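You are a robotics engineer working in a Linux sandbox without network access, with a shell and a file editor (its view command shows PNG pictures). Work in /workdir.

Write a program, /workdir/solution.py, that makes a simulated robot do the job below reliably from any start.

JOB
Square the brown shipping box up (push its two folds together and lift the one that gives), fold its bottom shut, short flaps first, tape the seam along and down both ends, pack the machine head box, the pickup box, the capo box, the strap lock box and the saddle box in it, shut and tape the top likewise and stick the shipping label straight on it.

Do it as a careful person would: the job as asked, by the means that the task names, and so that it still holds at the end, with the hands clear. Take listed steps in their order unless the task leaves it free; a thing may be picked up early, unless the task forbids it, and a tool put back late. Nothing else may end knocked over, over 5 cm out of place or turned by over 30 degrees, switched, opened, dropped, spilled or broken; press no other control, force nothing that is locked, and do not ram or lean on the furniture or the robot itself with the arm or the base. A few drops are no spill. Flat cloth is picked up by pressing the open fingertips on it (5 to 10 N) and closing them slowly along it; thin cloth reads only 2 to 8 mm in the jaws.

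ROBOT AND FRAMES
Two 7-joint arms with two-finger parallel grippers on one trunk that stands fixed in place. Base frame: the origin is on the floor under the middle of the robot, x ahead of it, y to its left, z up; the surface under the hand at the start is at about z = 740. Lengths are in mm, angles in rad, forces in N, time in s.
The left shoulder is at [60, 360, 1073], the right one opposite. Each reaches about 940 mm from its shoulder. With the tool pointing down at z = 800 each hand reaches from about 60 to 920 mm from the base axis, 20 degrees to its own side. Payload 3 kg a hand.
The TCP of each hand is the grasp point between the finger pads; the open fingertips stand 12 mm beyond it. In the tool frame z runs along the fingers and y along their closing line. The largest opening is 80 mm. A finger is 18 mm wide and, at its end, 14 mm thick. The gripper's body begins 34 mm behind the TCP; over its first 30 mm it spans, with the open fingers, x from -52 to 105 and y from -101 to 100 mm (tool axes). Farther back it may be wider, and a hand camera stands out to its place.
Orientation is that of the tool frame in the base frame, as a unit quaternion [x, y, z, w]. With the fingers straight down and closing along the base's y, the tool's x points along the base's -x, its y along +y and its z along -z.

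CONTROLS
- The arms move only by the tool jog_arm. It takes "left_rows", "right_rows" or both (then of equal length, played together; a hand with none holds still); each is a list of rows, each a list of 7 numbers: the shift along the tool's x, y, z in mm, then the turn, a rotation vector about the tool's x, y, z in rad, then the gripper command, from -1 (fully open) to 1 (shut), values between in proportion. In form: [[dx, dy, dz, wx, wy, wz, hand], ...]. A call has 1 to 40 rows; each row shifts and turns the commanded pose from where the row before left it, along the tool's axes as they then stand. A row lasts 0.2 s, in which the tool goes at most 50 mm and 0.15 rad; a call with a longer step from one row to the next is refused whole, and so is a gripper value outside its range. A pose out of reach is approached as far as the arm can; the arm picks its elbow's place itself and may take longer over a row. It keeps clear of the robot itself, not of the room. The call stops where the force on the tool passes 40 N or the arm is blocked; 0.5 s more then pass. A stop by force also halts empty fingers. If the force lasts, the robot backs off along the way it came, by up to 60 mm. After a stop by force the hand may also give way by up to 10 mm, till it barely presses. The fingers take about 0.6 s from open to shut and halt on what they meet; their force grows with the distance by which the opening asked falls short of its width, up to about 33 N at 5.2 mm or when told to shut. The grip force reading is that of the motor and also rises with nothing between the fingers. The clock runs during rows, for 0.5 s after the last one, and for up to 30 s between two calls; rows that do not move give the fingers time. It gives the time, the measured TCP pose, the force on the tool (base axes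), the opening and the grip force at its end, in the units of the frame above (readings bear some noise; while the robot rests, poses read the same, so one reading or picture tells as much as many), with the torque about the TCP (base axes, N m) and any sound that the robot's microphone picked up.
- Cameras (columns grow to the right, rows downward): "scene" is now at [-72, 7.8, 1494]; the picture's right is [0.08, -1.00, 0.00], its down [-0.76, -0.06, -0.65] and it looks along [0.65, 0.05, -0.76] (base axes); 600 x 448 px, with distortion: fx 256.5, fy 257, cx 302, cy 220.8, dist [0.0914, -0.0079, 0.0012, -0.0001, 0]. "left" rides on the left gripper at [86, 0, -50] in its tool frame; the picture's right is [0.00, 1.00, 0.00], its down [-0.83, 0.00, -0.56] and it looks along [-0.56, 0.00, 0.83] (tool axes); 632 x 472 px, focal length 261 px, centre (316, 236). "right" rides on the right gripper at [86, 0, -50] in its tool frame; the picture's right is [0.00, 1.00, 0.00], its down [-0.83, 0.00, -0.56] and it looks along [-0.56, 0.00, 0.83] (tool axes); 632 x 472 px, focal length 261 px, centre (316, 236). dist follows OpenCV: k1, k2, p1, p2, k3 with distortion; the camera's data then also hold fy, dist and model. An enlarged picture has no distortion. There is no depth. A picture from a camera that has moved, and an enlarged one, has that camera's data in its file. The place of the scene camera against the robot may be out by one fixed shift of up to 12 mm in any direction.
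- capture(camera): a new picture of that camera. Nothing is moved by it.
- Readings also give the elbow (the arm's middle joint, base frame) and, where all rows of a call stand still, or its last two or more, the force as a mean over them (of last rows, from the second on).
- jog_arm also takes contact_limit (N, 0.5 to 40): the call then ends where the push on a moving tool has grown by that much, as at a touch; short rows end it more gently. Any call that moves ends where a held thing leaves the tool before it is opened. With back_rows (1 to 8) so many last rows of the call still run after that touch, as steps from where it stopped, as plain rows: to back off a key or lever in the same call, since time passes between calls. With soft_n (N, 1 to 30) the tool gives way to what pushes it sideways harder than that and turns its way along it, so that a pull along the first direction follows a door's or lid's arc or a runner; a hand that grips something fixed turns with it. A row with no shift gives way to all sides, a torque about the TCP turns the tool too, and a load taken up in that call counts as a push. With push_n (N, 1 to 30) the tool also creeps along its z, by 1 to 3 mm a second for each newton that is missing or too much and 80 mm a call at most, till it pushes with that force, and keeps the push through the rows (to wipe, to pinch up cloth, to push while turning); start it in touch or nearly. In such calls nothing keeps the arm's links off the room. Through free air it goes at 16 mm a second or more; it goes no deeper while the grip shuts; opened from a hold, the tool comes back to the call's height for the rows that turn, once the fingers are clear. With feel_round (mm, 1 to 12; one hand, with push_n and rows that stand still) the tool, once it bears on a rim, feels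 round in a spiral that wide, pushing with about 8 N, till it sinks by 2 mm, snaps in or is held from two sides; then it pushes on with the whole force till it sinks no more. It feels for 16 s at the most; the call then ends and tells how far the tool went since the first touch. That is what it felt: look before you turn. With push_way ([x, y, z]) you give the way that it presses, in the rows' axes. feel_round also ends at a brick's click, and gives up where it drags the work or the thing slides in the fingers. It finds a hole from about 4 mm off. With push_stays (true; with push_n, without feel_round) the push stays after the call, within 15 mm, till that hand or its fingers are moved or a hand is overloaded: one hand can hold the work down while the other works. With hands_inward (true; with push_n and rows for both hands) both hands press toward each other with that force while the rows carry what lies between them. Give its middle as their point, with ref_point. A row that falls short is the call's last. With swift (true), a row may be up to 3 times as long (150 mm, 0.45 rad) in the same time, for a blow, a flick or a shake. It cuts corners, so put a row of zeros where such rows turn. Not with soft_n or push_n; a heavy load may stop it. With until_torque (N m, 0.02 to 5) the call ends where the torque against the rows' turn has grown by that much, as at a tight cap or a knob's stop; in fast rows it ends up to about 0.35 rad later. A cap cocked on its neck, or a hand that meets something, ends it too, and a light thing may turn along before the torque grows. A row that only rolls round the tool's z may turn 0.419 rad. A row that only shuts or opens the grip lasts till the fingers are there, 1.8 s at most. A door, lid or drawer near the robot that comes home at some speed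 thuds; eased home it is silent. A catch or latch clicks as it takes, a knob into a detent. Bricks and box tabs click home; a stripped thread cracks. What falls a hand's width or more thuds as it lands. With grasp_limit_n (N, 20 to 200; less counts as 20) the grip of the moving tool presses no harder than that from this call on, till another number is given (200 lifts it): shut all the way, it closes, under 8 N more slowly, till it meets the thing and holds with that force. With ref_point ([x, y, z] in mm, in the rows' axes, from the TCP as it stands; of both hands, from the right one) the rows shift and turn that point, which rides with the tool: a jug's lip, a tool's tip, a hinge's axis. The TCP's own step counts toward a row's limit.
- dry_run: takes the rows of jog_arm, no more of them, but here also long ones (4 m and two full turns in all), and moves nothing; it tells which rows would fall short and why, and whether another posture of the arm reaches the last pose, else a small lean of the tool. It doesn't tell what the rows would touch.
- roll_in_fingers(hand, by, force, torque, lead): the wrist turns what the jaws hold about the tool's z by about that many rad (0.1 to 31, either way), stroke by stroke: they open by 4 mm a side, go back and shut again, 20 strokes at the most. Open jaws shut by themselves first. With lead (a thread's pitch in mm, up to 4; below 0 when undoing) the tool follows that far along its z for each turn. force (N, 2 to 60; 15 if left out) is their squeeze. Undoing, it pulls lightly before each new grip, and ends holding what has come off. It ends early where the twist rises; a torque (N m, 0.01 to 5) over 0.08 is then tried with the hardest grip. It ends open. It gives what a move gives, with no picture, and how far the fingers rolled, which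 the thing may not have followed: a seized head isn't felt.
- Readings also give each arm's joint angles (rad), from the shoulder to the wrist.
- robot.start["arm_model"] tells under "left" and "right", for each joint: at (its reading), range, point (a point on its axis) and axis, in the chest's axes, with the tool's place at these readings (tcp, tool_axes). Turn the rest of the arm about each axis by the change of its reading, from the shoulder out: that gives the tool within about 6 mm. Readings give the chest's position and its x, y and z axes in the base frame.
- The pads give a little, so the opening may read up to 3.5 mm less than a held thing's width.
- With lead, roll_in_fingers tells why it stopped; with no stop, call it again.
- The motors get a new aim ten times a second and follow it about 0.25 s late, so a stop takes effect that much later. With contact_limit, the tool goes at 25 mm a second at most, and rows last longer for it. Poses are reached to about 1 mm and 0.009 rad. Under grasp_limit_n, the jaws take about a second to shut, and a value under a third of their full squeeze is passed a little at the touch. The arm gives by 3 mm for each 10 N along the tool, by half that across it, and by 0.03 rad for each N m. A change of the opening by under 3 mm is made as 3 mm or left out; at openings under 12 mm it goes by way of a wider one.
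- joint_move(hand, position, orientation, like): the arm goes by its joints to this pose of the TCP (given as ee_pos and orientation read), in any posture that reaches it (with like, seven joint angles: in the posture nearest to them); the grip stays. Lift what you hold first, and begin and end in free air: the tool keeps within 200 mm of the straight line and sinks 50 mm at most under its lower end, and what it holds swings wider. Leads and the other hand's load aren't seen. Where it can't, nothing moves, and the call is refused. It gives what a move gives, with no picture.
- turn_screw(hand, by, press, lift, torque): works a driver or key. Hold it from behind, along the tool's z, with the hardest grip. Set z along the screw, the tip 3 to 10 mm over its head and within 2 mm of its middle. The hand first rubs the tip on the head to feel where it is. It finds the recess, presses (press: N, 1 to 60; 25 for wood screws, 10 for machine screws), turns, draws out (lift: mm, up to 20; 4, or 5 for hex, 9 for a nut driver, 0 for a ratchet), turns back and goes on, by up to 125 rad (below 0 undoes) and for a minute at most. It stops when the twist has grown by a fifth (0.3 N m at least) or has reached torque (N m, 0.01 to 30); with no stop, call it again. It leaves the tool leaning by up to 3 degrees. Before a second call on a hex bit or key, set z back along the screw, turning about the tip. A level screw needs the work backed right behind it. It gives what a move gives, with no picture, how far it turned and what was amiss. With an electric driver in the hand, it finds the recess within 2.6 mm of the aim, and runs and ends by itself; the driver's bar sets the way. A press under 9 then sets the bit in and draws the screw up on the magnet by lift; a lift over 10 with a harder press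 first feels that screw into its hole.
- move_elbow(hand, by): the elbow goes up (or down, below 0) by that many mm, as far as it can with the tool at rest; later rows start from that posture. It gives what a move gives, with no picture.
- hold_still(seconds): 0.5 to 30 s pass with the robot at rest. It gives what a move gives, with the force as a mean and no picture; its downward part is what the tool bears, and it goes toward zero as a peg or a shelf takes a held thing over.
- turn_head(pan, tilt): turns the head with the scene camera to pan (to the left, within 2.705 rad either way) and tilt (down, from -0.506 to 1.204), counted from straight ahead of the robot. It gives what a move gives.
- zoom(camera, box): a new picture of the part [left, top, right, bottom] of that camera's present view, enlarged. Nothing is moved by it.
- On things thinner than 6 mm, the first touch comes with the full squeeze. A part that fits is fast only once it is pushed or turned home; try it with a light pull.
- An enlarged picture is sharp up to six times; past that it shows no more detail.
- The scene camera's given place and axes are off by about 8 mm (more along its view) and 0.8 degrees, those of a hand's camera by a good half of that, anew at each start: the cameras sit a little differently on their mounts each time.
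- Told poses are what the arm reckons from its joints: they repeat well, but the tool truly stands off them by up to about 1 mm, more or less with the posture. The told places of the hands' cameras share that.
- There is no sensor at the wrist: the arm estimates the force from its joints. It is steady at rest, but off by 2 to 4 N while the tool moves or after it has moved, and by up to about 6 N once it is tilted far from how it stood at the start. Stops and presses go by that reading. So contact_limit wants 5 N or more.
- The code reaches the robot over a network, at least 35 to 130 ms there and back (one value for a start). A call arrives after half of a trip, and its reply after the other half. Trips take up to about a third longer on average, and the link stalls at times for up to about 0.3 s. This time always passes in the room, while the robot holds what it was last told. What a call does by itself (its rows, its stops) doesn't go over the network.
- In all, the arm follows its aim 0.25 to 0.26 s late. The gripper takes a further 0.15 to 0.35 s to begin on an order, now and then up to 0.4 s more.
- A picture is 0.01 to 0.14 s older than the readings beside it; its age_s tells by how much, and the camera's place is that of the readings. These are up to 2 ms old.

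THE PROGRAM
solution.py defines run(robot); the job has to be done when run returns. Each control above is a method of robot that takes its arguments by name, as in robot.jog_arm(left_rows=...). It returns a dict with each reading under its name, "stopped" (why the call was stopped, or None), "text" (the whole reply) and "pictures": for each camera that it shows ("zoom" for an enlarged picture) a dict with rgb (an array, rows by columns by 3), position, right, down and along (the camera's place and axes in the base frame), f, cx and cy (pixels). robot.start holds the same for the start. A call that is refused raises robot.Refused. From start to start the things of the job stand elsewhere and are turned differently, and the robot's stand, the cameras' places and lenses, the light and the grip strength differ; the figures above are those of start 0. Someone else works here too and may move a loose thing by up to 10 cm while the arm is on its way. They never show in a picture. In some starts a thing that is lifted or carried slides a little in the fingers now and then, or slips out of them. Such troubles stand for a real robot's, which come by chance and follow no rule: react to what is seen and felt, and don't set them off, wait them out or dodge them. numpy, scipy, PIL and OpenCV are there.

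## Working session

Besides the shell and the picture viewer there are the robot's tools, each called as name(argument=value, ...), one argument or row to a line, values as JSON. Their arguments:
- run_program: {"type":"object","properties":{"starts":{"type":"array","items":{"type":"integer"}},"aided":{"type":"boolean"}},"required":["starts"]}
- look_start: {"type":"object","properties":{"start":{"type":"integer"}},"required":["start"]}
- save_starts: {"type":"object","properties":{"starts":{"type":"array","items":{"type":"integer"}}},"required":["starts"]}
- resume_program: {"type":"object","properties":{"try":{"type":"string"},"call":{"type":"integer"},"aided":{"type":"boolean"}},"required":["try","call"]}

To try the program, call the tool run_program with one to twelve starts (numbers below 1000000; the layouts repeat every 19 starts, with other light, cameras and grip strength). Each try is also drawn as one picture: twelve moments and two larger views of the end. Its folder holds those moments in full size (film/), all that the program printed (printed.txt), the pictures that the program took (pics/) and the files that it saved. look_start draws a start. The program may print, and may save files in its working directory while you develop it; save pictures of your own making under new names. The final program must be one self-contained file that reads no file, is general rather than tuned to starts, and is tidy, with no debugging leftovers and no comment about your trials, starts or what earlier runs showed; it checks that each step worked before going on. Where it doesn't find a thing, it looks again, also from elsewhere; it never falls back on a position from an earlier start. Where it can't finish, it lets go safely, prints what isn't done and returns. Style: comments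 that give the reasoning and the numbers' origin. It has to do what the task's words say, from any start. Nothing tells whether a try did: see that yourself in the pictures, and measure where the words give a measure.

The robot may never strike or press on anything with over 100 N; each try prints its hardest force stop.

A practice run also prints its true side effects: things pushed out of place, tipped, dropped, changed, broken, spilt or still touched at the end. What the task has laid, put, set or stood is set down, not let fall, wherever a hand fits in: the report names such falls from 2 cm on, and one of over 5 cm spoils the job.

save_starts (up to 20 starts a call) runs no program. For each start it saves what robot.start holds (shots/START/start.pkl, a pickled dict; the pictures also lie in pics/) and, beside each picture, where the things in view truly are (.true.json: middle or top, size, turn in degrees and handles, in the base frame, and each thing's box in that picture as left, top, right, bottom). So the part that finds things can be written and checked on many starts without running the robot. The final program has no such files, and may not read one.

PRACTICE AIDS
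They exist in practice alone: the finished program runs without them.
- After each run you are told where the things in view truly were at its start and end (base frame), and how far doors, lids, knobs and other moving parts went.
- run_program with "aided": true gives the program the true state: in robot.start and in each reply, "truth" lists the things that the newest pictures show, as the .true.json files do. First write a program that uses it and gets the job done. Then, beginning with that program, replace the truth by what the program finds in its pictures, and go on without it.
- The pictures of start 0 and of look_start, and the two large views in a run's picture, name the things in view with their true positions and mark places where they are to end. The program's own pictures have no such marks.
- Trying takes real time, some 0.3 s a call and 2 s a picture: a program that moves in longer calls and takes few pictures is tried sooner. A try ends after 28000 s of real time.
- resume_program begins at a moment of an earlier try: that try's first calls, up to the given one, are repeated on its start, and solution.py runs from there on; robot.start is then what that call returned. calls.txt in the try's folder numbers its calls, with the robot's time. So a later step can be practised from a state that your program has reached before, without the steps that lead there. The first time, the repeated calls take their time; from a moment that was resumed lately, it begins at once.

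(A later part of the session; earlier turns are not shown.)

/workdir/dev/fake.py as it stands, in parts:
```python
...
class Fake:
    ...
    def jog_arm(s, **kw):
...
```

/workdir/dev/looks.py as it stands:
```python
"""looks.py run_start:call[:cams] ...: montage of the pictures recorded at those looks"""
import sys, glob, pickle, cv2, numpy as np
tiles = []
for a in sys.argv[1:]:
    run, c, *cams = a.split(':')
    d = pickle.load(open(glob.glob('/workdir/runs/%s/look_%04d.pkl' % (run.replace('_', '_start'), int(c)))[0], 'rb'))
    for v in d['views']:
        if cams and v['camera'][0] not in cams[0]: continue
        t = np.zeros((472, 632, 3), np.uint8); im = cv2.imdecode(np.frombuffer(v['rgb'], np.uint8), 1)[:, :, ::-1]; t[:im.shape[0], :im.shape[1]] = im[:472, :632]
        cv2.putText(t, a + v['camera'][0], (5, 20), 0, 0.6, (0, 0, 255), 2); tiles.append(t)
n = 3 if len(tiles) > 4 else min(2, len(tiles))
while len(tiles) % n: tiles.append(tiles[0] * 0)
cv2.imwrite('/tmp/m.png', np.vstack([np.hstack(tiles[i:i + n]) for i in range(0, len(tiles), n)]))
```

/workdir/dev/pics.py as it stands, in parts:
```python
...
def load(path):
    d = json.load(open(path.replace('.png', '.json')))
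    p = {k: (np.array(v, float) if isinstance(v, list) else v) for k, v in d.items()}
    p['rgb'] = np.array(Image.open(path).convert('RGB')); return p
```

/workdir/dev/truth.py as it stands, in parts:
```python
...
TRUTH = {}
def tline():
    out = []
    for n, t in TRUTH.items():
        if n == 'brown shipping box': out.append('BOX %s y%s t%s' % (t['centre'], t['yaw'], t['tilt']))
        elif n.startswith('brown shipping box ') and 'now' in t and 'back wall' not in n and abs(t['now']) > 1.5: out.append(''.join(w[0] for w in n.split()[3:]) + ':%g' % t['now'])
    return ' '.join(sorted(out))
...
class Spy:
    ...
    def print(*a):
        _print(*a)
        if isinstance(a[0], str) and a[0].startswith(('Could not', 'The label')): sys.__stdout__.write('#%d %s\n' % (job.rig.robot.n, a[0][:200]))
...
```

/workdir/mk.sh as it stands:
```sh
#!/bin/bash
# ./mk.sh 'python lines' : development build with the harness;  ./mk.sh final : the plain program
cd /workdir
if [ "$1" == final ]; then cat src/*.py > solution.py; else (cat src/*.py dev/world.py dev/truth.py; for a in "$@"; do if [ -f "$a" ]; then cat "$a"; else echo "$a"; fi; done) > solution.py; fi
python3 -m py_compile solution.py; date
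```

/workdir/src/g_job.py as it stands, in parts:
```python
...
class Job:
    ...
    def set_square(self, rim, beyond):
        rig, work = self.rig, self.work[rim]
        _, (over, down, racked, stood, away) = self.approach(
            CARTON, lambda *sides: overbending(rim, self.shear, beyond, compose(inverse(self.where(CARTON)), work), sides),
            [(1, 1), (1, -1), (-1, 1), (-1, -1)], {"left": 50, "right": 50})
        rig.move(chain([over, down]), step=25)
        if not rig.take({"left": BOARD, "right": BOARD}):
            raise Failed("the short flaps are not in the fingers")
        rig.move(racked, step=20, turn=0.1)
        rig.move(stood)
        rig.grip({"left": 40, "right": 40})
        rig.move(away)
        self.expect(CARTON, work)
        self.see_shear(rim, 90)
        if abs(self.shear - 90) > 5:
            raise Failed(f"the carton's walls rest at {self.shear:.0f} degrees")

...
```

View /tmp/m1.png

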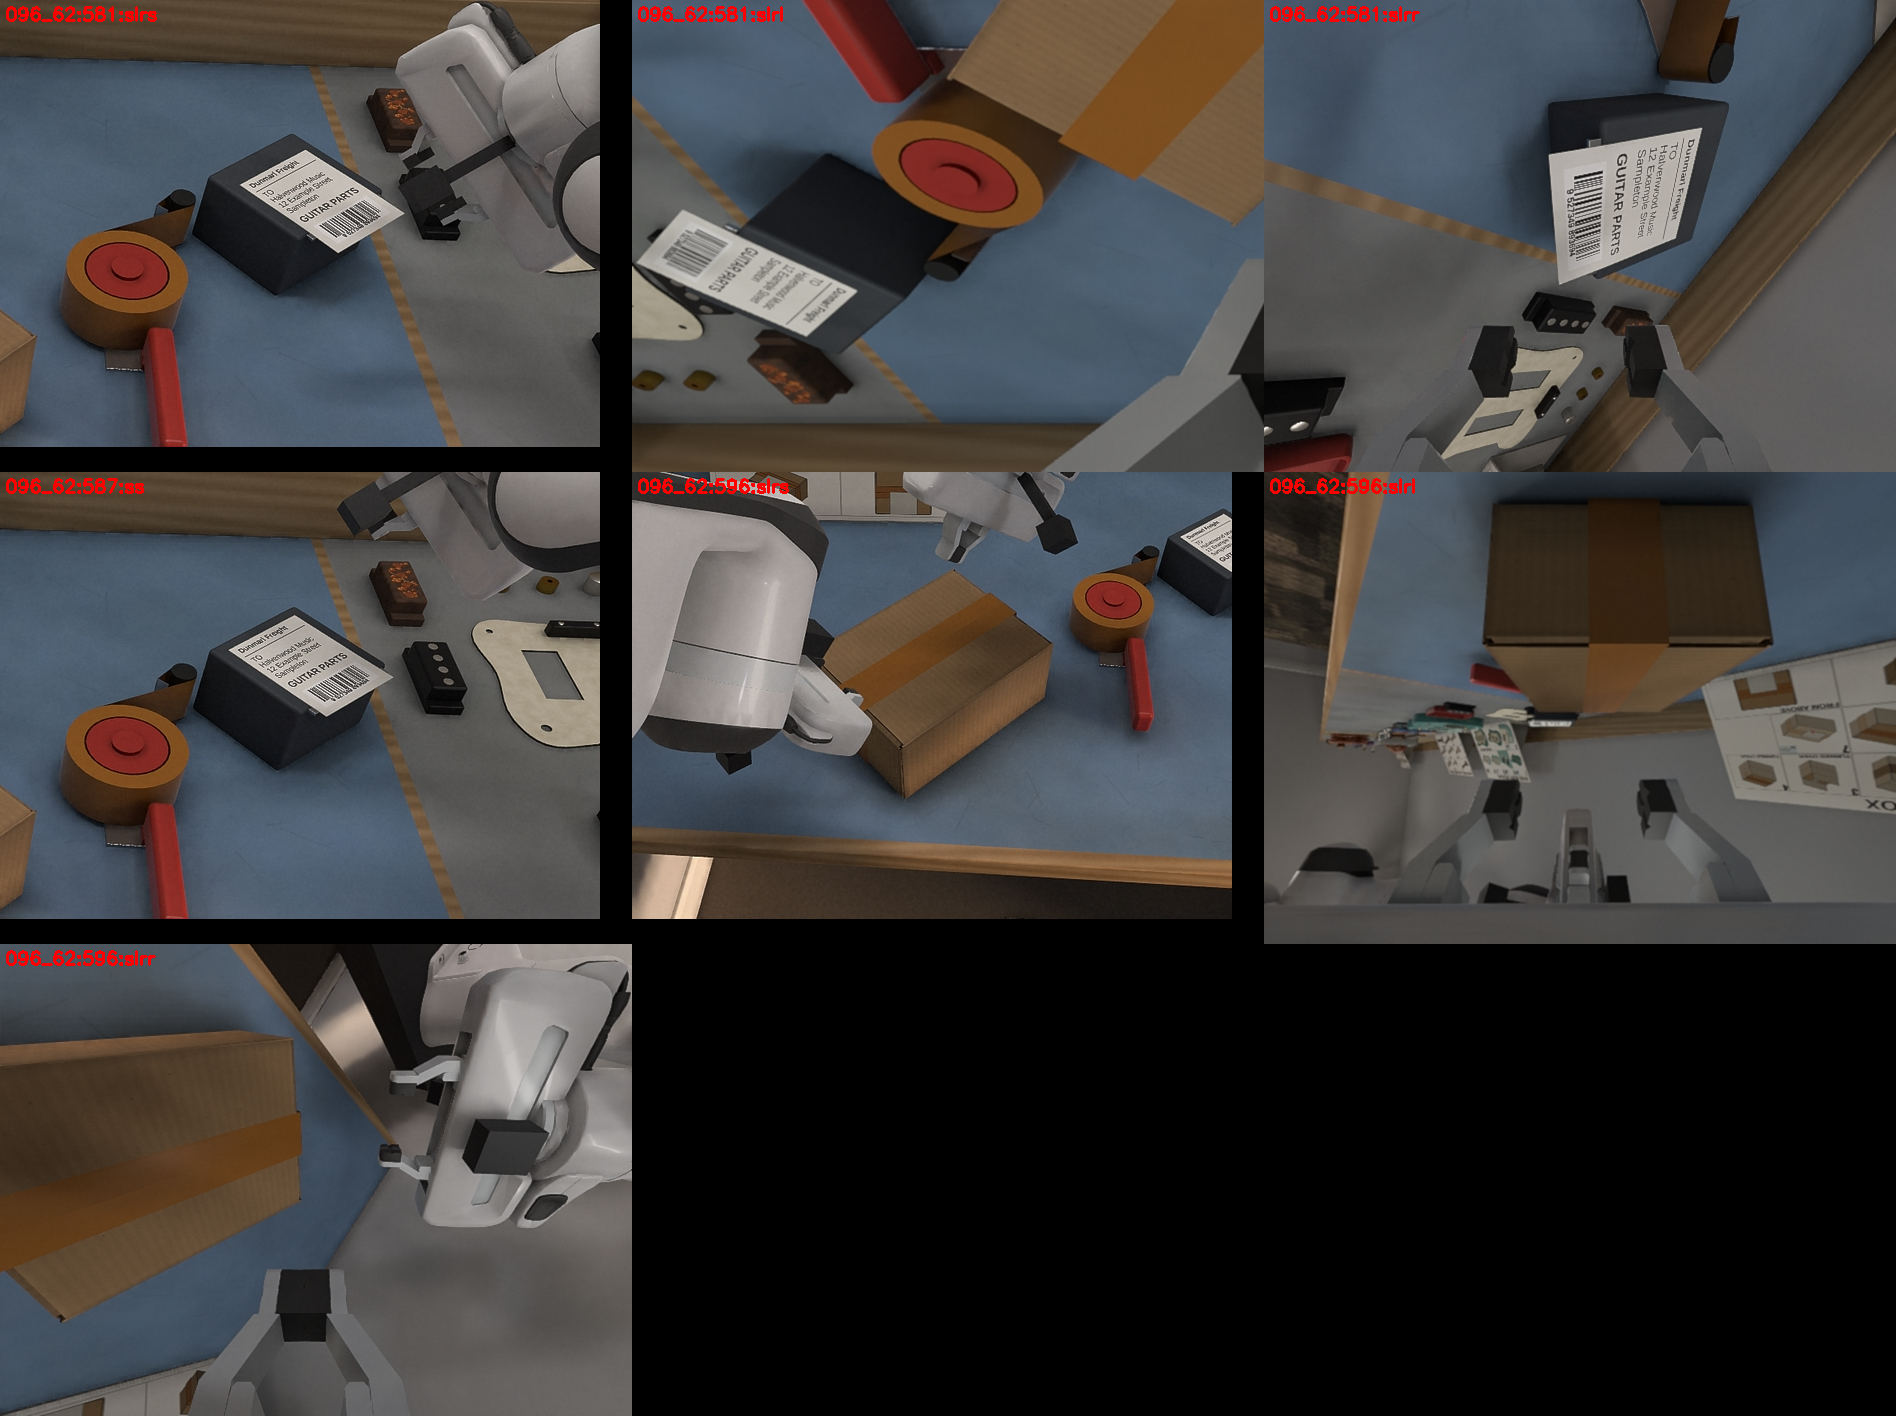

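```bash
cd /workdir && python3 - <<'E'
import cv2, numpy as np
im=cv2.imread('/tmp/m1.png')
a=im[110:310,170:430]; b=im[582:782,170:430]
cv2.imwrite('/tmp/m.png', cv2.resize(np.hstack([a,b]),None,fx=3,fy=3,interpolation=cv2.INTER_CUBIC))
E
for s in 74 57 58 59 61 64; do awk '/== step 16/,/== step 17/' runs/096_start$s/trace.txt | grep -E "look.*label|peel|NOTE" | cut -c1-150; done
```

```text
   look #614 label slr share 0.91 of 1746 moved [ 0.2 -2.6] -0.0  ERR [ 0.1 -0. ] 0.1  3s
  1041 #619 move(peel, step=5)                 r F[-0.8 -1.7 -0.3] d[ 0.2  0.2 -0.2] T0.10 w0.4
   look #620 label UNSEEN ['scene']
   look #560 label slr share 0.85 of 2780 moved [ 0.8 -1.5] 0.1  ERR [-0.3 -0.6] -0.0  2s
   883 #565 move(peel, step=5)                 r F[-0.6  0.1 -1.4] d[ 1.  -0.2 -0.1] T-0.20 w0.4
   look #566 label UNSEEN ['scene']
   look #609 label slr share 0.94 of 3131 moved [ 0.1 -2.5] 0.3  ERR [0.7 0.3] 0.6  2s
  1034 #614 move(peel, step=5)                 r F[0.3 1.4 0.6] d[1.3 0.3 0. ] T-0.11 w0.4
   look #615 label UNSEEN ['scene']
   look #544 label slr share 0.88 of 3123 moved [ 1.2 -1.6] -0.1  ERR [1.  2.2] 0.7  3s
   938 #549 move(peel, step=5)                 r F[-0.8  3.9  0.1] d[ 0.2 -0.4  0.4] T-0.28 w0.3
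   look #550 label UNSEEN ['scene']
   look #647 label slr share 0.96 of 2736 moved [-0. -1.] -0.0  ERR [ 0.5 -0.1] 0.1  3s
  1063 #652 move(peel, step=5)                 r F[-1.  -0.6  0.8] d[ 1.  -0.   0.6] T0.24 w0.4
   look #653 label UNSEEN ['scene']
   look #565 label slr share 0.84 of 1782 moved [ 0.2 -2.3] 0.2  ERR [-1.1 -0.1] -0.1  2s
   901 #570 move(peel, step=5)                 r F[ 0.3  2.1 -0.4] d[ 1.1 -0.4  0.1] T-0.16 w0.4
   look #571 label UNSEEN ['scene']
```

View /tmp/m.png

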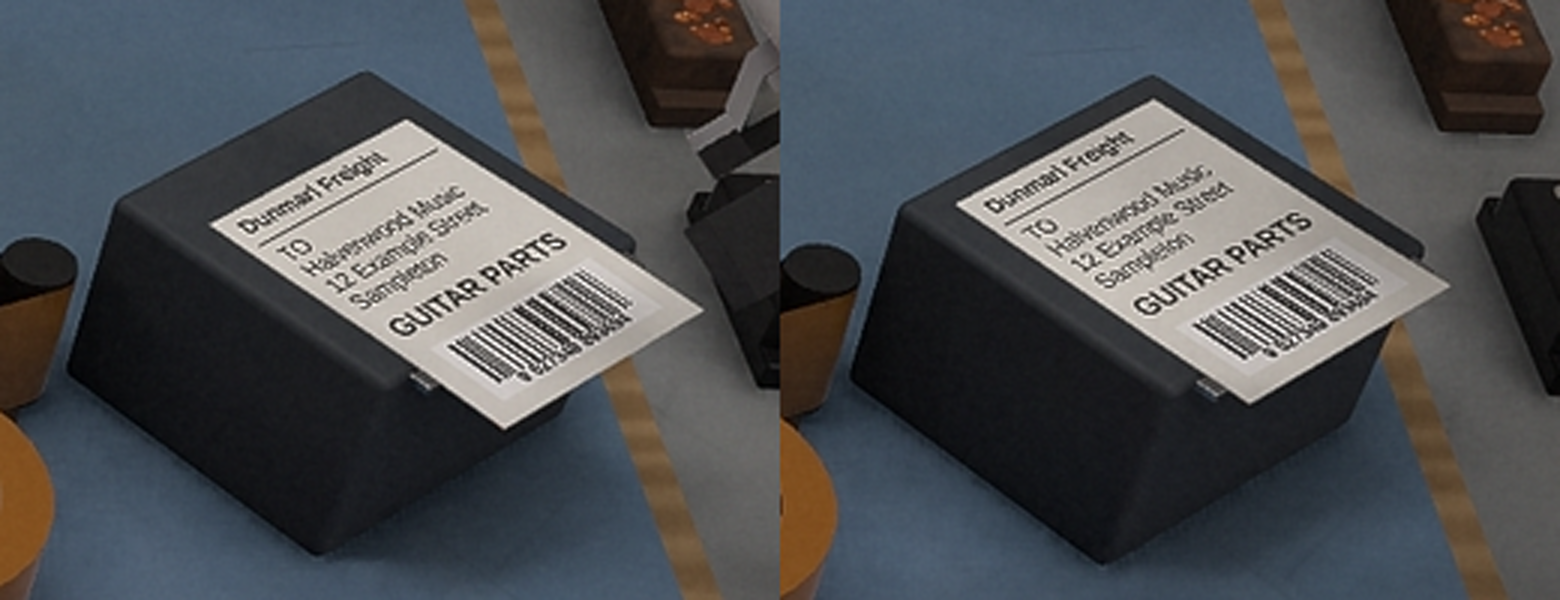

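```bash
cd /workdir && for d in runs/096_start* runs/093_start73 runs/092_start73; do echo $d; awk '/== step 7/,/== step 8/' $d/trace.txt | grep -E "plan|move\((level|clamp|turned|down)" | head -5 | cut -c1-150 | sed 's/, step=[0-9]*//; s/, turn=0.1//; s/  */ /g; s/w80.0//g'; done; grep -h "move(peel" runs/0[5-9]*/trace.txt | grep -o "w[0-9.]*$" | sort | uniq -c
```

```text
runs/096_start57
 plan (7.387605718663181,) 0.7
 412 #257 move(level) l F[-1. 3.3 -2.8] d[0.2 0.7 0.2] T-0.11  | r F[-1.6 3.4 1.4] d[ 0.5 -0.5 0.1] T0.23 
 414 #258 move(clamp) l F[ 5.6 13. -2.6] d[3. 5.3 0. ] T-0.06  | r F[-8. -6. 3.2] d[-2.3 -3.2 -0.6] T0.19 w79.8
 424 #260 move(turned) l F[ 5. 10.8 -3.6] d[ 2.8 5.3 -0.3] T0.06  | r F[-6.6 -5. -0.6] d[-2.7 -3.3 -0.7] T0.30 
 425 #261 move(down) l F[ 5. 13.3 2.2] d[3.4 5.5 0.9] T-0.14  | r F[-8.6 -5.6 0.8] d[-2. -2.9 0.1] T0.20 
runs/096_start58
 plan (11.783407709713686,) -0.1
 451 #261 move(level) l F[ 2.4 -0.4 3.9] d[-0.4 -0.5 -0.8] T0.26  | r F[2. 4.2 4.8] d[ 1. 0.1 -0.4] T-0.35 
 452 #262 move(clamp) l F[8.4 8.7 2.7] d[ 2.9 5.5 -0.4] T0.27  | r F[-4.5 -5.8 9.9] d[-1.9 -3.3 -0.2] T-0.48 
 463 #264 move(turned) l F[7.1 6.5 0.9] d[ 3.6 5.5 -0.5] T0.03  | r F[-1.7 -6.8 2.1] d[-1.9 -3.3 -1.9] T-0.15 
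 464 #265 move(down) l F[7.7 7.9 2.7] d[3.5 5.5 0.5] T0.44  | r F[-2.6 -7.4 8.1] d[-1.6 -3.1 0.3] T-0.06 
runs/096_start59
 plan (8.207304119783664,) -0.2
 446 #256 move(level) l F[ 1.2 -0.7 2.2] d[ 0.4 0.1 -0.2] T-0.34 w79.9 | r F[-2.6 4.1 -1.7] d[ 0.1 0. -0.1] T0.23 w79.9
 447 #257 move(clamp) l F[ 8.4 10.6 0.7] d[ 3.5 5.7 -0.3] T-0.35 w79.9 | r F[-7.9 -7.8 2.5] d[-2.6 -4.2 0.1] T0.32 w79.9
 458 #259 move(turned) l F[8. 9.7 1.6] d[ 4.4 5.4 -0.2] T-0.13 w79.9 | r F[-8.5 -5.4 0.3] d[-2.5 -4. -0.7] T0.10 w79.9
 459 #260 move(down) l F[7.7 9.3 5.8] d[4.5 5.5 1.5] T-0.13 w79.9 | r F[-10.6 -4.8 3.7] d[-2.7 -3.3 0.3] T-0.08 w79.9
runs/096_start61
 plan (9.451832621567462,) 0.5
 558 #325 move(level) l F[1.9 0.1 2.5] d[0.7 0. 1.5] T0.18  | r F[0.4 1. 2.8] d[-0.1 0.2 0.9] T0.16 
 559 #326 move(clamp) l F[7.6 9. 0.8] d[ 3.6 4.6 -0.1] T0.18  | r F[-7.9 -7.2 4.6] d[-2.1 -3.6 0.2] T0.12 
 570 #328 move(turned) l F[5.6 9.8 0.5] d[ 3.5 5. -0.6] T0.00  | r F[-3.9 -5.7 2.4] d[-2.1 -3.2 0.1] T0.16 
 571 #329 move(down) l F[7. 9.5 3.8] d[3.9 4.3 0.4] T-0.01  | r F[-5.8 -8.2 6.9] d[-1.4 -3.9 0.7] T0.08 
runs/096_start62
 plan (7.357738205903836,) 0.7
 424 #266 move(level) l F[ 3. -1.5 0.6] d[ 0.4 0.3 -0.3] T0.17 w79.4 | r F[0.1 0. 1.5] d[ 0. -0.1 -0.1] T0.15 w80.1
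 425 #267 move(clamp) l F[ 6.6 6.8 -0.2] d[ 3.4 5.4 -0.6] T0.10 w79.4 | r F[-5.9 -9.6 4.7] d[-2.3 -3.3 -0.2] T0.01 w79.8
 436 #269 move(turned) l F[ 5.4 8. -0.9] d[ 3.3 5.5 -0.2] T-0.09 w79.8 | r F[-5.1 -6.9 2.4] d[-1.8 -3.5 -1.4] T0.16 w80.1
 437 #270 move(down) l F[9.2 9.3 2.7] d[3.8 5.2 0.9] T0.08 w79.8 | r F[-6.7 -6.4 5.5] d[-1.8 -3.7 -0.2] T0.00 w80.1
runs/096_start64
 plan (11.705690459337724,) 0.7
 427 #263 move(level) l F[-1. -2.2 -3.4] d[0.1 0.3 0.2] T0.06 w79.7 | r F[2.2 3.2 1.8] d[ 0.1 -0.3 0.2] T0.06 
 428 #264 move(clamp) l F[ 5.3 7.2 -1.9] d[3.3 5.2 0. ] T-0.08 w79.8 | r F[-3.5 -6. 4.9] d[-2.2 -3.4 -0.4] T-0.11 
 439 #266 move(turned) l F[ 6.3 9. -1.8] d[3.1 5.5 0.7] T-0.03 w79.8 | r F[-3.6 -6.7 2.3] d[-2.5 -2.9 -0.7] T0.02 
 440 #267 move(down) l F[5.1 7.9 0.4] d[3.7 5.3 1. ] T0.11 w79.8 | r F[-2.2 -6.9 5.3] d[-2. -3.4 0.4] T0.51 
runs/096_start73
 plan (22.832759980579198,) 0.7
 499 #290 move(level) l F[-2.6 0. 4.3] d[ 0.1 0.5 -0.3] T-0.15  | r F[ 0.6 0.9 -2.8] d[-0.5 -0.6 0.1] T0.28 
 500 #291 move(clamp) l F[ 4. 10.4 3.6] d[ 2.7 5.2 -0.4] T-0.11  | r F[-5.4 -5.5 1.6] d[-1.7 -4.2 0.2] T0.08 
 511 #293 move(turned) l F[ 3.4 10.8 10. ] d[3.5 5.7 3. ] T-0.28  | r F[-4.5 -3.9 1.4] d[-2.4 -3.1 0.7] T0.25 
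 512 #294 move(down) l F[-1.2 2.6 4.2] d[0. 0. 0.] T-0.10  | r F[ 0.4 2.1 -3.2] d[0. 0. 0.] T0.36 
runs/096_start74
 plan (12.08147975388156,) 0.0
 503 #287 move(level) l F[-0.7 -1.8 -1. ] d[-0.3 0.1 -0.2] T0.17 w79.9 | r F[-5.4 1. 0.8] d[ 0.3 0.3 -0.1] T-0.36 w79.9
 505 #288 move(clamp) l F[ 5.6 8.2 -0.7] d[ 3.3 5.6 -0.7] T0.22 w79.9 | r F[-11.2 -8.7 4.2] d[-1.8 -3.9 0. ] T-0.46 w79
 515 #290 move(turned) l F[ 7. 7.4 -1.5] d[ 3.3 5.7 -0.3] T0.12 w79.9 | r F[-11.2 -8.9 1.3] d[-2.3 -3.6 -0.9] T-0.45 w79
 517 #291 move(down) l F[8.2 9.6 0.7] d[4.3 5.7 0.6] T0.32 w79.9 | r F[-11.8 -10.1 3.7] d[-1.9 -3.5 0.2] T-0.49 w79.9
runs/093_start73
 plan (22.99649862425722,) 0.7
 435 #257 move(level) l F[-4.6 1.5 3.8] d[-0.3 0.4 1.4] T-0.17  | r F[-0.2 1.9 -1.3] d[ 0.6 -0.4 1.4] T0.06 
 437 #258 move(clamp) l F[ 6.8 11.5 3.2] d[2.8 5.3 0.8] T-0.19  | r F[-7. -6.9 0.9] d[-1.7 -3.9 0.6] T0.04 w79.8
 447 #260 move(turned) l F[5.9 9.9 5. ] d[3.4 5.5 1.3] T-0.14  | r F[-5.1 -6.5 -1.6] d[-2. -3.3 0. ] T0.18 
 448 #261 move(down) l F[ 5. 10.8 4.7] d[3.5 5.8 1.2] T0.14  | r F[-6.7 -6.9 4.8] d[-1.7 -3. 2.5] T0.26 
runs/092_start73
      4 w0.0
      2 w0.2
      5 w0.3
     16 w0.4
      2 w0.5
```

```bash
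cd /workdir && python3 dev/looks.py 096_73:287:slr 096_73:329:slr; sed -n 140,150p runs/096_start73/calls.txt >/dev/null; grep -E "^ *29[0-5]\b" runs/096_start73/calls.txt | cut -c1-200; python3 - <<'E'
import sys; sys.path.insert(0,'dev')
import pickle
with open('runs/096_start73/log.pkl','rb') as f:
    while True:
        try: n,name,r,kw=pickle.load(f)
        except EOFError: break
        if 289<=n<=296: print(n,name,{k:r[k] for k in r if k in('left_contact_force','right_contact_force','left_torque','right_torque','heard','left_ee_pos','right_ee_pos')})
E
```

```text
290 499.3 s jog_arm
291 500.5 s jog_arm
292 509.1 s jog_arm
293 511.1 s jog_arm
294 512.1 s jog_arm
295 513.7 s hold_still
289 jog_arm {'left_ee_pos': [674.9, 131.2, 873.7], 'left_contact_force': [-2.9, 0.7, 2.7], 'left_torque': [0.01, -0.63, 0.39], 'right_ee_pos': [552.5, -49.6, 873.8], 'right_contact_force': [-0.6, 1.4, -1.4], 'right_torque': [0.04, 0.1, -0.01]}
290 jog_arm {'left_ee_pos': [674.2, 130.5, 850.2], 'left_contact_force': [-2.6, 0.0, 4.3], 'left_torque': [0.3, -0.74, 0.51], 'right_ee_pos': [553.1, -49.0, 850.6], 'right_contact_force': [0.6, 0.9, -2.8], 'right_torque': [0.3, 0.05, 0.36]}
291 jog_arm {'left_ee_pos': [671.2, 126.9, 850.1], 'left_contact_force': [4.0, 10.4, 3.6], 'left_torque': [0.22, -0.54, 0.33], 'right_ee_pos': [557.5, -44.3, 850.7], 'right_contact_force': [-5.4, -5.5, 1.6], 'right_torque': [0.15, -0.08, 0.25]}
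292 jog_arm {'left_ee_pos': [671.4, 127.6, 884.6], 'left_contact_force': [1.9, 12.6, 13.0], 'left_torque': [0.29, -0.51, 0.8], 'right_ee_pos': [557.2, -42.8, 881.6], 'right_contact_force': [-3.1, -4.3, -0.2], 'right_torque': [0.27, 0.2, 0.06]}
293 jog_arm {'left_ee_pos': [672.0, 127.4, 840.1], 'left_contact_force': [3.4, 10.8, 10.0], 'left_torque': [0.03, -0.55, 0.66], 'right_ee_pos': [556.8, -43.2, 837.8], 'right_contact_force': [-4.5, -3.9, 1.4], 'right_torque': [0.19, 0.17, 0.35]}
294 jog_arm {'left_ee_pos': [672.8, 126.7, 839.0], 'left_contact_force': [-1.2, 2.6, 4.2], 'left_torque': [0.26, -0.58, 0.54], 'right_ee_pos': [557.0, -43.1, 834.7], 'right_contact_force': [0.4, 2.1, -3.2], 'right_torque': [0.36, 0.1, 0.1]}
295 hold_still {'left_ee_pos': [672.7, 127.4, 837.9], 'left_contact_force': [-3.0, 3.5, 3.8], 'left_torque': [0.19, -0.6, 0.75], 'right_ee_pos': [557.1, -43.2, 834.8], 'right_contact_force': [0.6, 2.4, -3.7], 'right_torque': [0.32, 0.09, 0.06]}
296 jog_arm {'left_ee_pos': [672.7, 127.4, 837.8], 'left_contact_force': [-2.9, 3.5, 4.0], 'left_torque': [0.2, -0.61, 0.74], 'right_ee_pos': [557.1, -43.2, 834.7], 'right_contact_force': [0.6, 2.5, -3.6], 'right_torque': [0.3, 0.1, 0.05]}
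```

View /tmp/m.png

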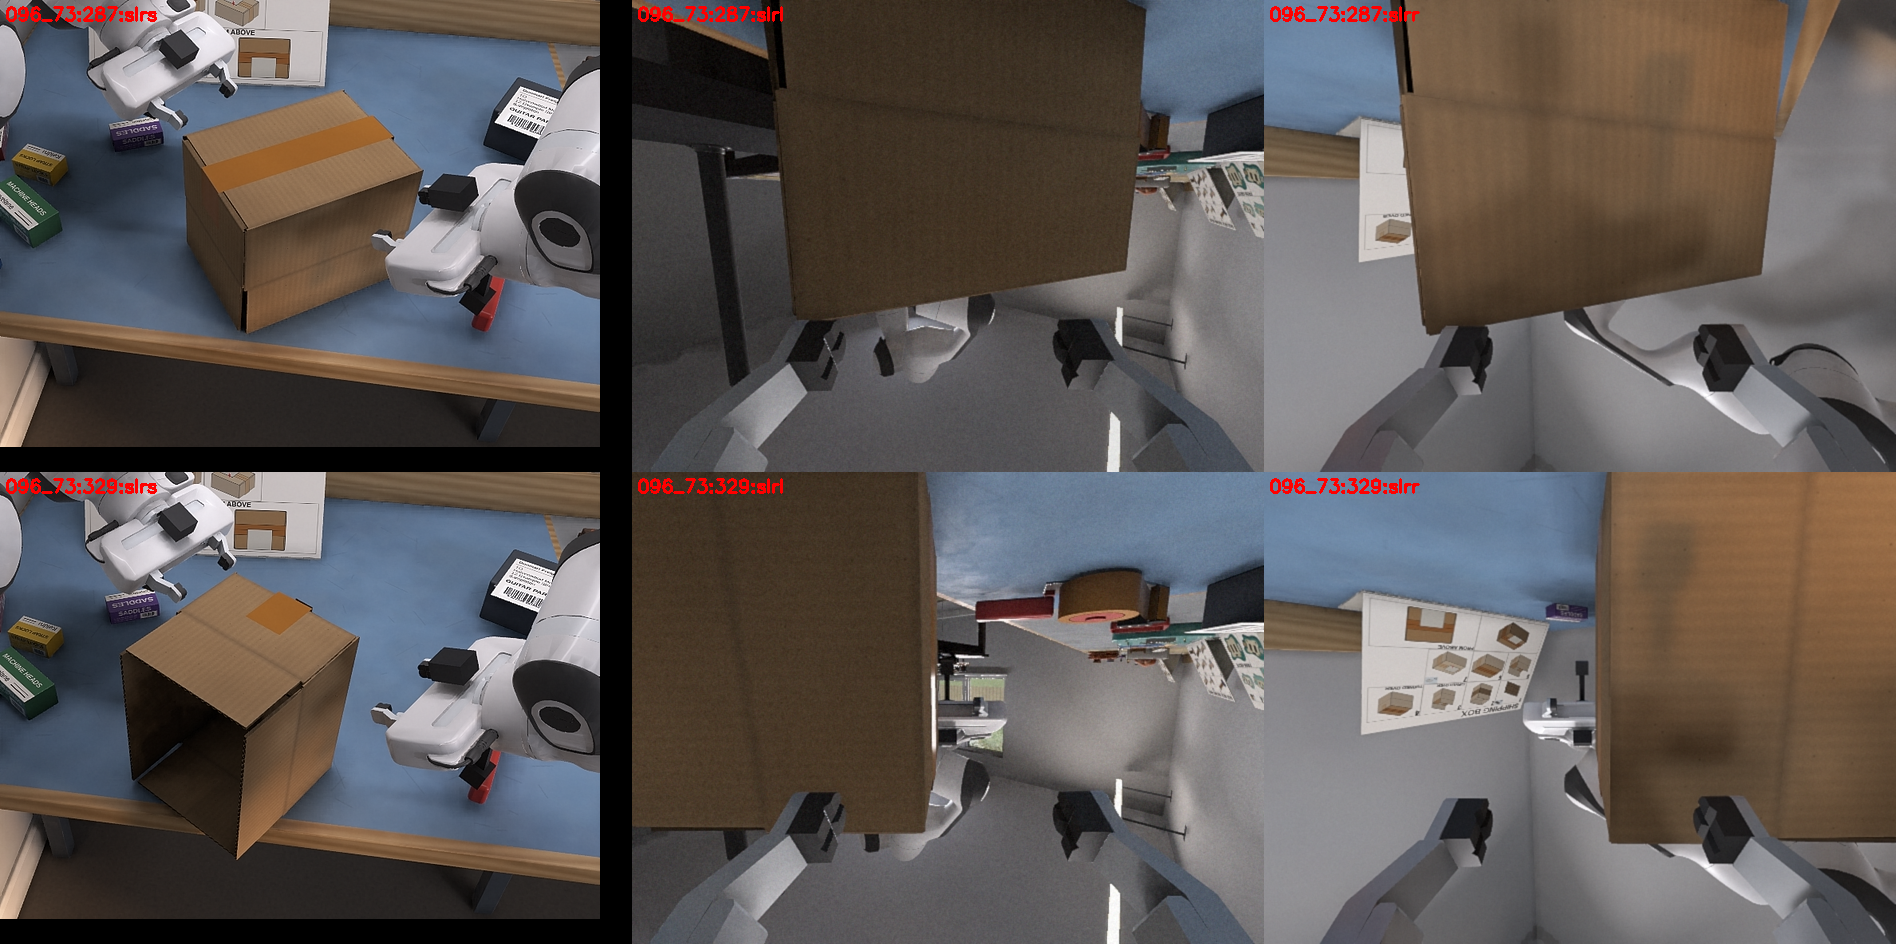

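```bash
cd /workdir && cat > /tmp/t.py <<'E'
def run(robot):
    rows = {}
    with open('/workdir/runs/096_start73/log.pkl','rb') as f:
        while True:
            n,name,r,kw=pickle.load(f)
            if n in (292,293):
                for k,v in kw.items(): rows[k]=rows.get(k,[])+v
            if n>293: break
    for i in range(0,len(rows['left_rows']),5):
        r=robot.jog_arm(**{k:v[i:i+5] for k,v in rows.items()})
        TRUTH.clear()
        for t in robot.capture(camera='scene').get('truth',[]): TRUTH[t['name']]=t
        print(i+5, r['left_ee_pos'][2], r['left_contact_force'], r['right_contact_force'], r['stopped'], tline())
E
./mk.sh /tmp/t.py
```

```text
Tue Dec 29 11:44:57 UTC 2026
```

resume_program(
  try="runs/096_start73",
  call=291,
  aided=true,
)

```text
start 73: the program ran to its end; ended at 517 s after 20 calls; force stops 0; side effects: post carton is still touched; post carton back is still touched; picture: runs/097_start73/film.png
truly, at the start (base frame, mm): brown shipping box middle [597.0, 217.0, 742.0], turned -63.0 degrees; machine head box middle [630.0, 425.0, 759.0], turned -127.0 degrees; brown shipping box inside top [557.0, 197.0, 829.0], turned -63.0 degrees; pickup box middle [520.0, 476.0, 758.0], turned 89.0 degrees; capo box middle [788.0, 535.0, 754.0], turned 16.0 degrees; strap lock box middle [733.0, 437.0, 755.0], turned 74.0 degrees; saddle box middle [832.0, 309.0, 752.0], turned 115.0 degrees; shipping label middle [894.0, -311.0, 815.0], turned -117.0 degrees; brown shipping box back bottom flap middle [589.0, 22.0, 752.0], turned to 0.0 degrees (shut 90.0, open 0.0); brown shipping box front bottom flap middle [512.0, 175.0, 742.0], turned to 0.0 degrees (shut 90.0, open 0.0); brown shipping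 box left bottom flap middle [503.0, 203.0, 749.0], turned to 0.0 degrees (shut 90.0, open 0.0); brown shipping box back wall middle [674.0, 64.0, 752.0], turned to 178.0 degrees (shut 90.0, open 0.0); brown shipping box left wall middle [583.0, 243.0, 749.0], turned to 2.0 degrees (shut 90.0, open 0.0); brown shipping box left top flap middle [664.0, 284.0, 749.0], turned to 0.0 degrees (shut 90.0, open 0.0); brown shipping box front top flap middle [681.0, 260.0, 742.0], turned to 0.0 degrees (shut 90.0, open 0.0); brown shipping box back top flap middle [758.0, 106.0, 752.0], turned to 0.0 degrees (shut 90.0, open 0.0)
truly, at the end (base frame, mm): brown shipping box middle [581.0, -42.0, 841.0], turned 145.0 degrees; machine head box middle [630.0, 425.0, 759.0], turned -127.0 degrees; brown shipping box inside top [649.0, 19.0, 804.0], turned 145.0 degrees; pickup box middle [520.0, 476.0, 758.0], turned 89.0 degrees; capo box middle [788.0, 535.0, 754.0], turned 16.0 degrees; strap lock box middle [733.0, 437.0, 755.0], turned 74.0 degrees; saddle box middle [832.0, 309.0, 752.0], turned 115.0 degrees; shipping label middle [894.0, -311.0, 815.0], turned -117.0 degrees; brown shipping box back wall middle [675.0, 107.0, 843.0], turned to 92.0 degrees (shut 90.0, open 0.0); brown shipping box back bottom flap middle [672.0, 57.0, 798.0], turned to 90.2 degrees (shut 90.0, open 0.0); brown shipping box front bottom flap middle [627.0, -19.0, 798.0], turned to 90.2 degrees (shut 90.0, open 0.0); brown shipping box front top flap middle [542.0, -18.0, 923.0], turned to 0.0 degrees (shut 90.0, open 0.0); brown shipping box back top flap middle [635.0, 131.0, 925.0], turned to 0.3 degrees (shut 90.0, open 0.0); brown shipping box right bottom flap middle [596.0, 58.0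, 765.0], turned to 89.9 degrees (shut 90.0, open 0.0); brown shipping box right wall middle [545.0, 90.0, 784.0], turned to 88.0 degrees (shut 90.0, open 0.0); brown shipping box left bottom flap middle [699.0, -17.0, 837.0], turned to 89.9 degrees (shut 90.0, open 0.0)
truly, parts that move: brown shipping box back bottom flap turns from 90 (shut) to 0 (open) degrees: 0 at the start, -12.7 to 90.3 on the way, 90.2 at the end; brown shipping box front bottom flap turns from 90 (shut) to 0 (open) degrees: 0 at the start, -0.1 to 90.3 on the way, 90.2 at the end; brown shipping box left bottom flap turns from 90 (shut) to 0 (open) degrees: 0 at the start, -0.3 to 90.9 on the way, 89.9 at the end; brown shipping box back wall turns from 90 (shut) to 0 (open) degrees: 178 at the start, 81.5 to 178 on the way, 92 at the end; brown shipping box left wall turns from 90 (shut) to 0 (open) degrees: 2 at the start, 2 to 98.5 on the way, 87.8 at the end; brown shipping box left top flap turns from 90 (shut) to 0 (open) degrees: 0 at the start, -1.6 to 0 on the way, -1.1 at the end; brown shipping box front top flap turns from 90 (shut) to 0 (open) degrees: 0 at the start, -0.8 to 2.2 on the way, 0 at the end; brown shipping box back top flap turns from 90 (shut) to 0 (open) degrees: 0 at the start, -0.7 to 2.6 on the way, 0.3 at the end
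5 892.0 [3.5, 11.7, 1.8] [-4.6, -6.4, -3.4] None BOX [588.0, -48.0, 911.0] y-34.0 t90 bbf:90.2 fbf:90.2 lbf:90 lw:87.7
10 911.6 [5.1, 12.0, 3.7] [-5.1, -5.9, -3.4] None BOX [593.0, -51.0, 921.0] y-34.0 t90 bbf:90.2 fbf:90.2 lbf:90 lw:87.8
15 917.0 [7.4, 8.2, 10.3] [-6.9, -6.8, -0.6] None BOX [595.0, -52.0, 914.0] y-33.0 t89 bbf:90.2 fbf:90.2 lbf:89.9 lw:87.8
20 899.7 [6.2, 9.4, 11.6] [-4.7, -5.8, -0.6] None BOX [593.0, -51.0, 885.0] y-31.0 t89 bbf:90.2 fbf:90.2 lbf:89.9 lw:87.8
25 881.7 [7.4, 8.7, 12.4] [-8.7, -6.7, 2.9] None BOX [597.0, -51.0, 864.0] y-14.0 t89 bbf:90.2 fbf:90.2 lbf:89.9 lw:87.8
30 895.4 [5.6, 11.1, 2.5] [-4.7, -7.1, -3.0] None BOX [593.0, -47.0, 868.0] y142.0 t88 bbf:90.2 fbf:90.2 lbf:89.9 lw:87.8
35 897.8 [4.2, 14.1, 5.7] [-2.8, -6.9, -1.1] None BOX [587.0, -43.0, 866.0] y145.0 t88 bbf:90.2 fbf:90.2 lbf:89.9 lw:87.8
40 885.1 [4.8, 14.4, 12.6] [-6.0, -7.8, 4.5] None BOX [583.0, -41.0, 864.0] y145.0 t88 bbf:90.2 fbf:90.2 lbf:89.9 lw:87.8 rbf:89.9
45 855.2 [4.6, 11.5, 11.7] [-4.8, -7.7, 2.7] None BOX [581.0, -41.0, 852.0] y145.0 t88 bbf:90.2 fbf:90.2 lbf:89.9 rbf:89.9 rw:87.9
50 839.1 [5.1, 8.2, 8.5] [-2.7, -7.5, 2.4] None BOX [581.0, -42.0, 841.0] y145.0 t89 bbf:90.2 fbf:90.2 lbf:89.9 rbf:89.9 rw:88
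```

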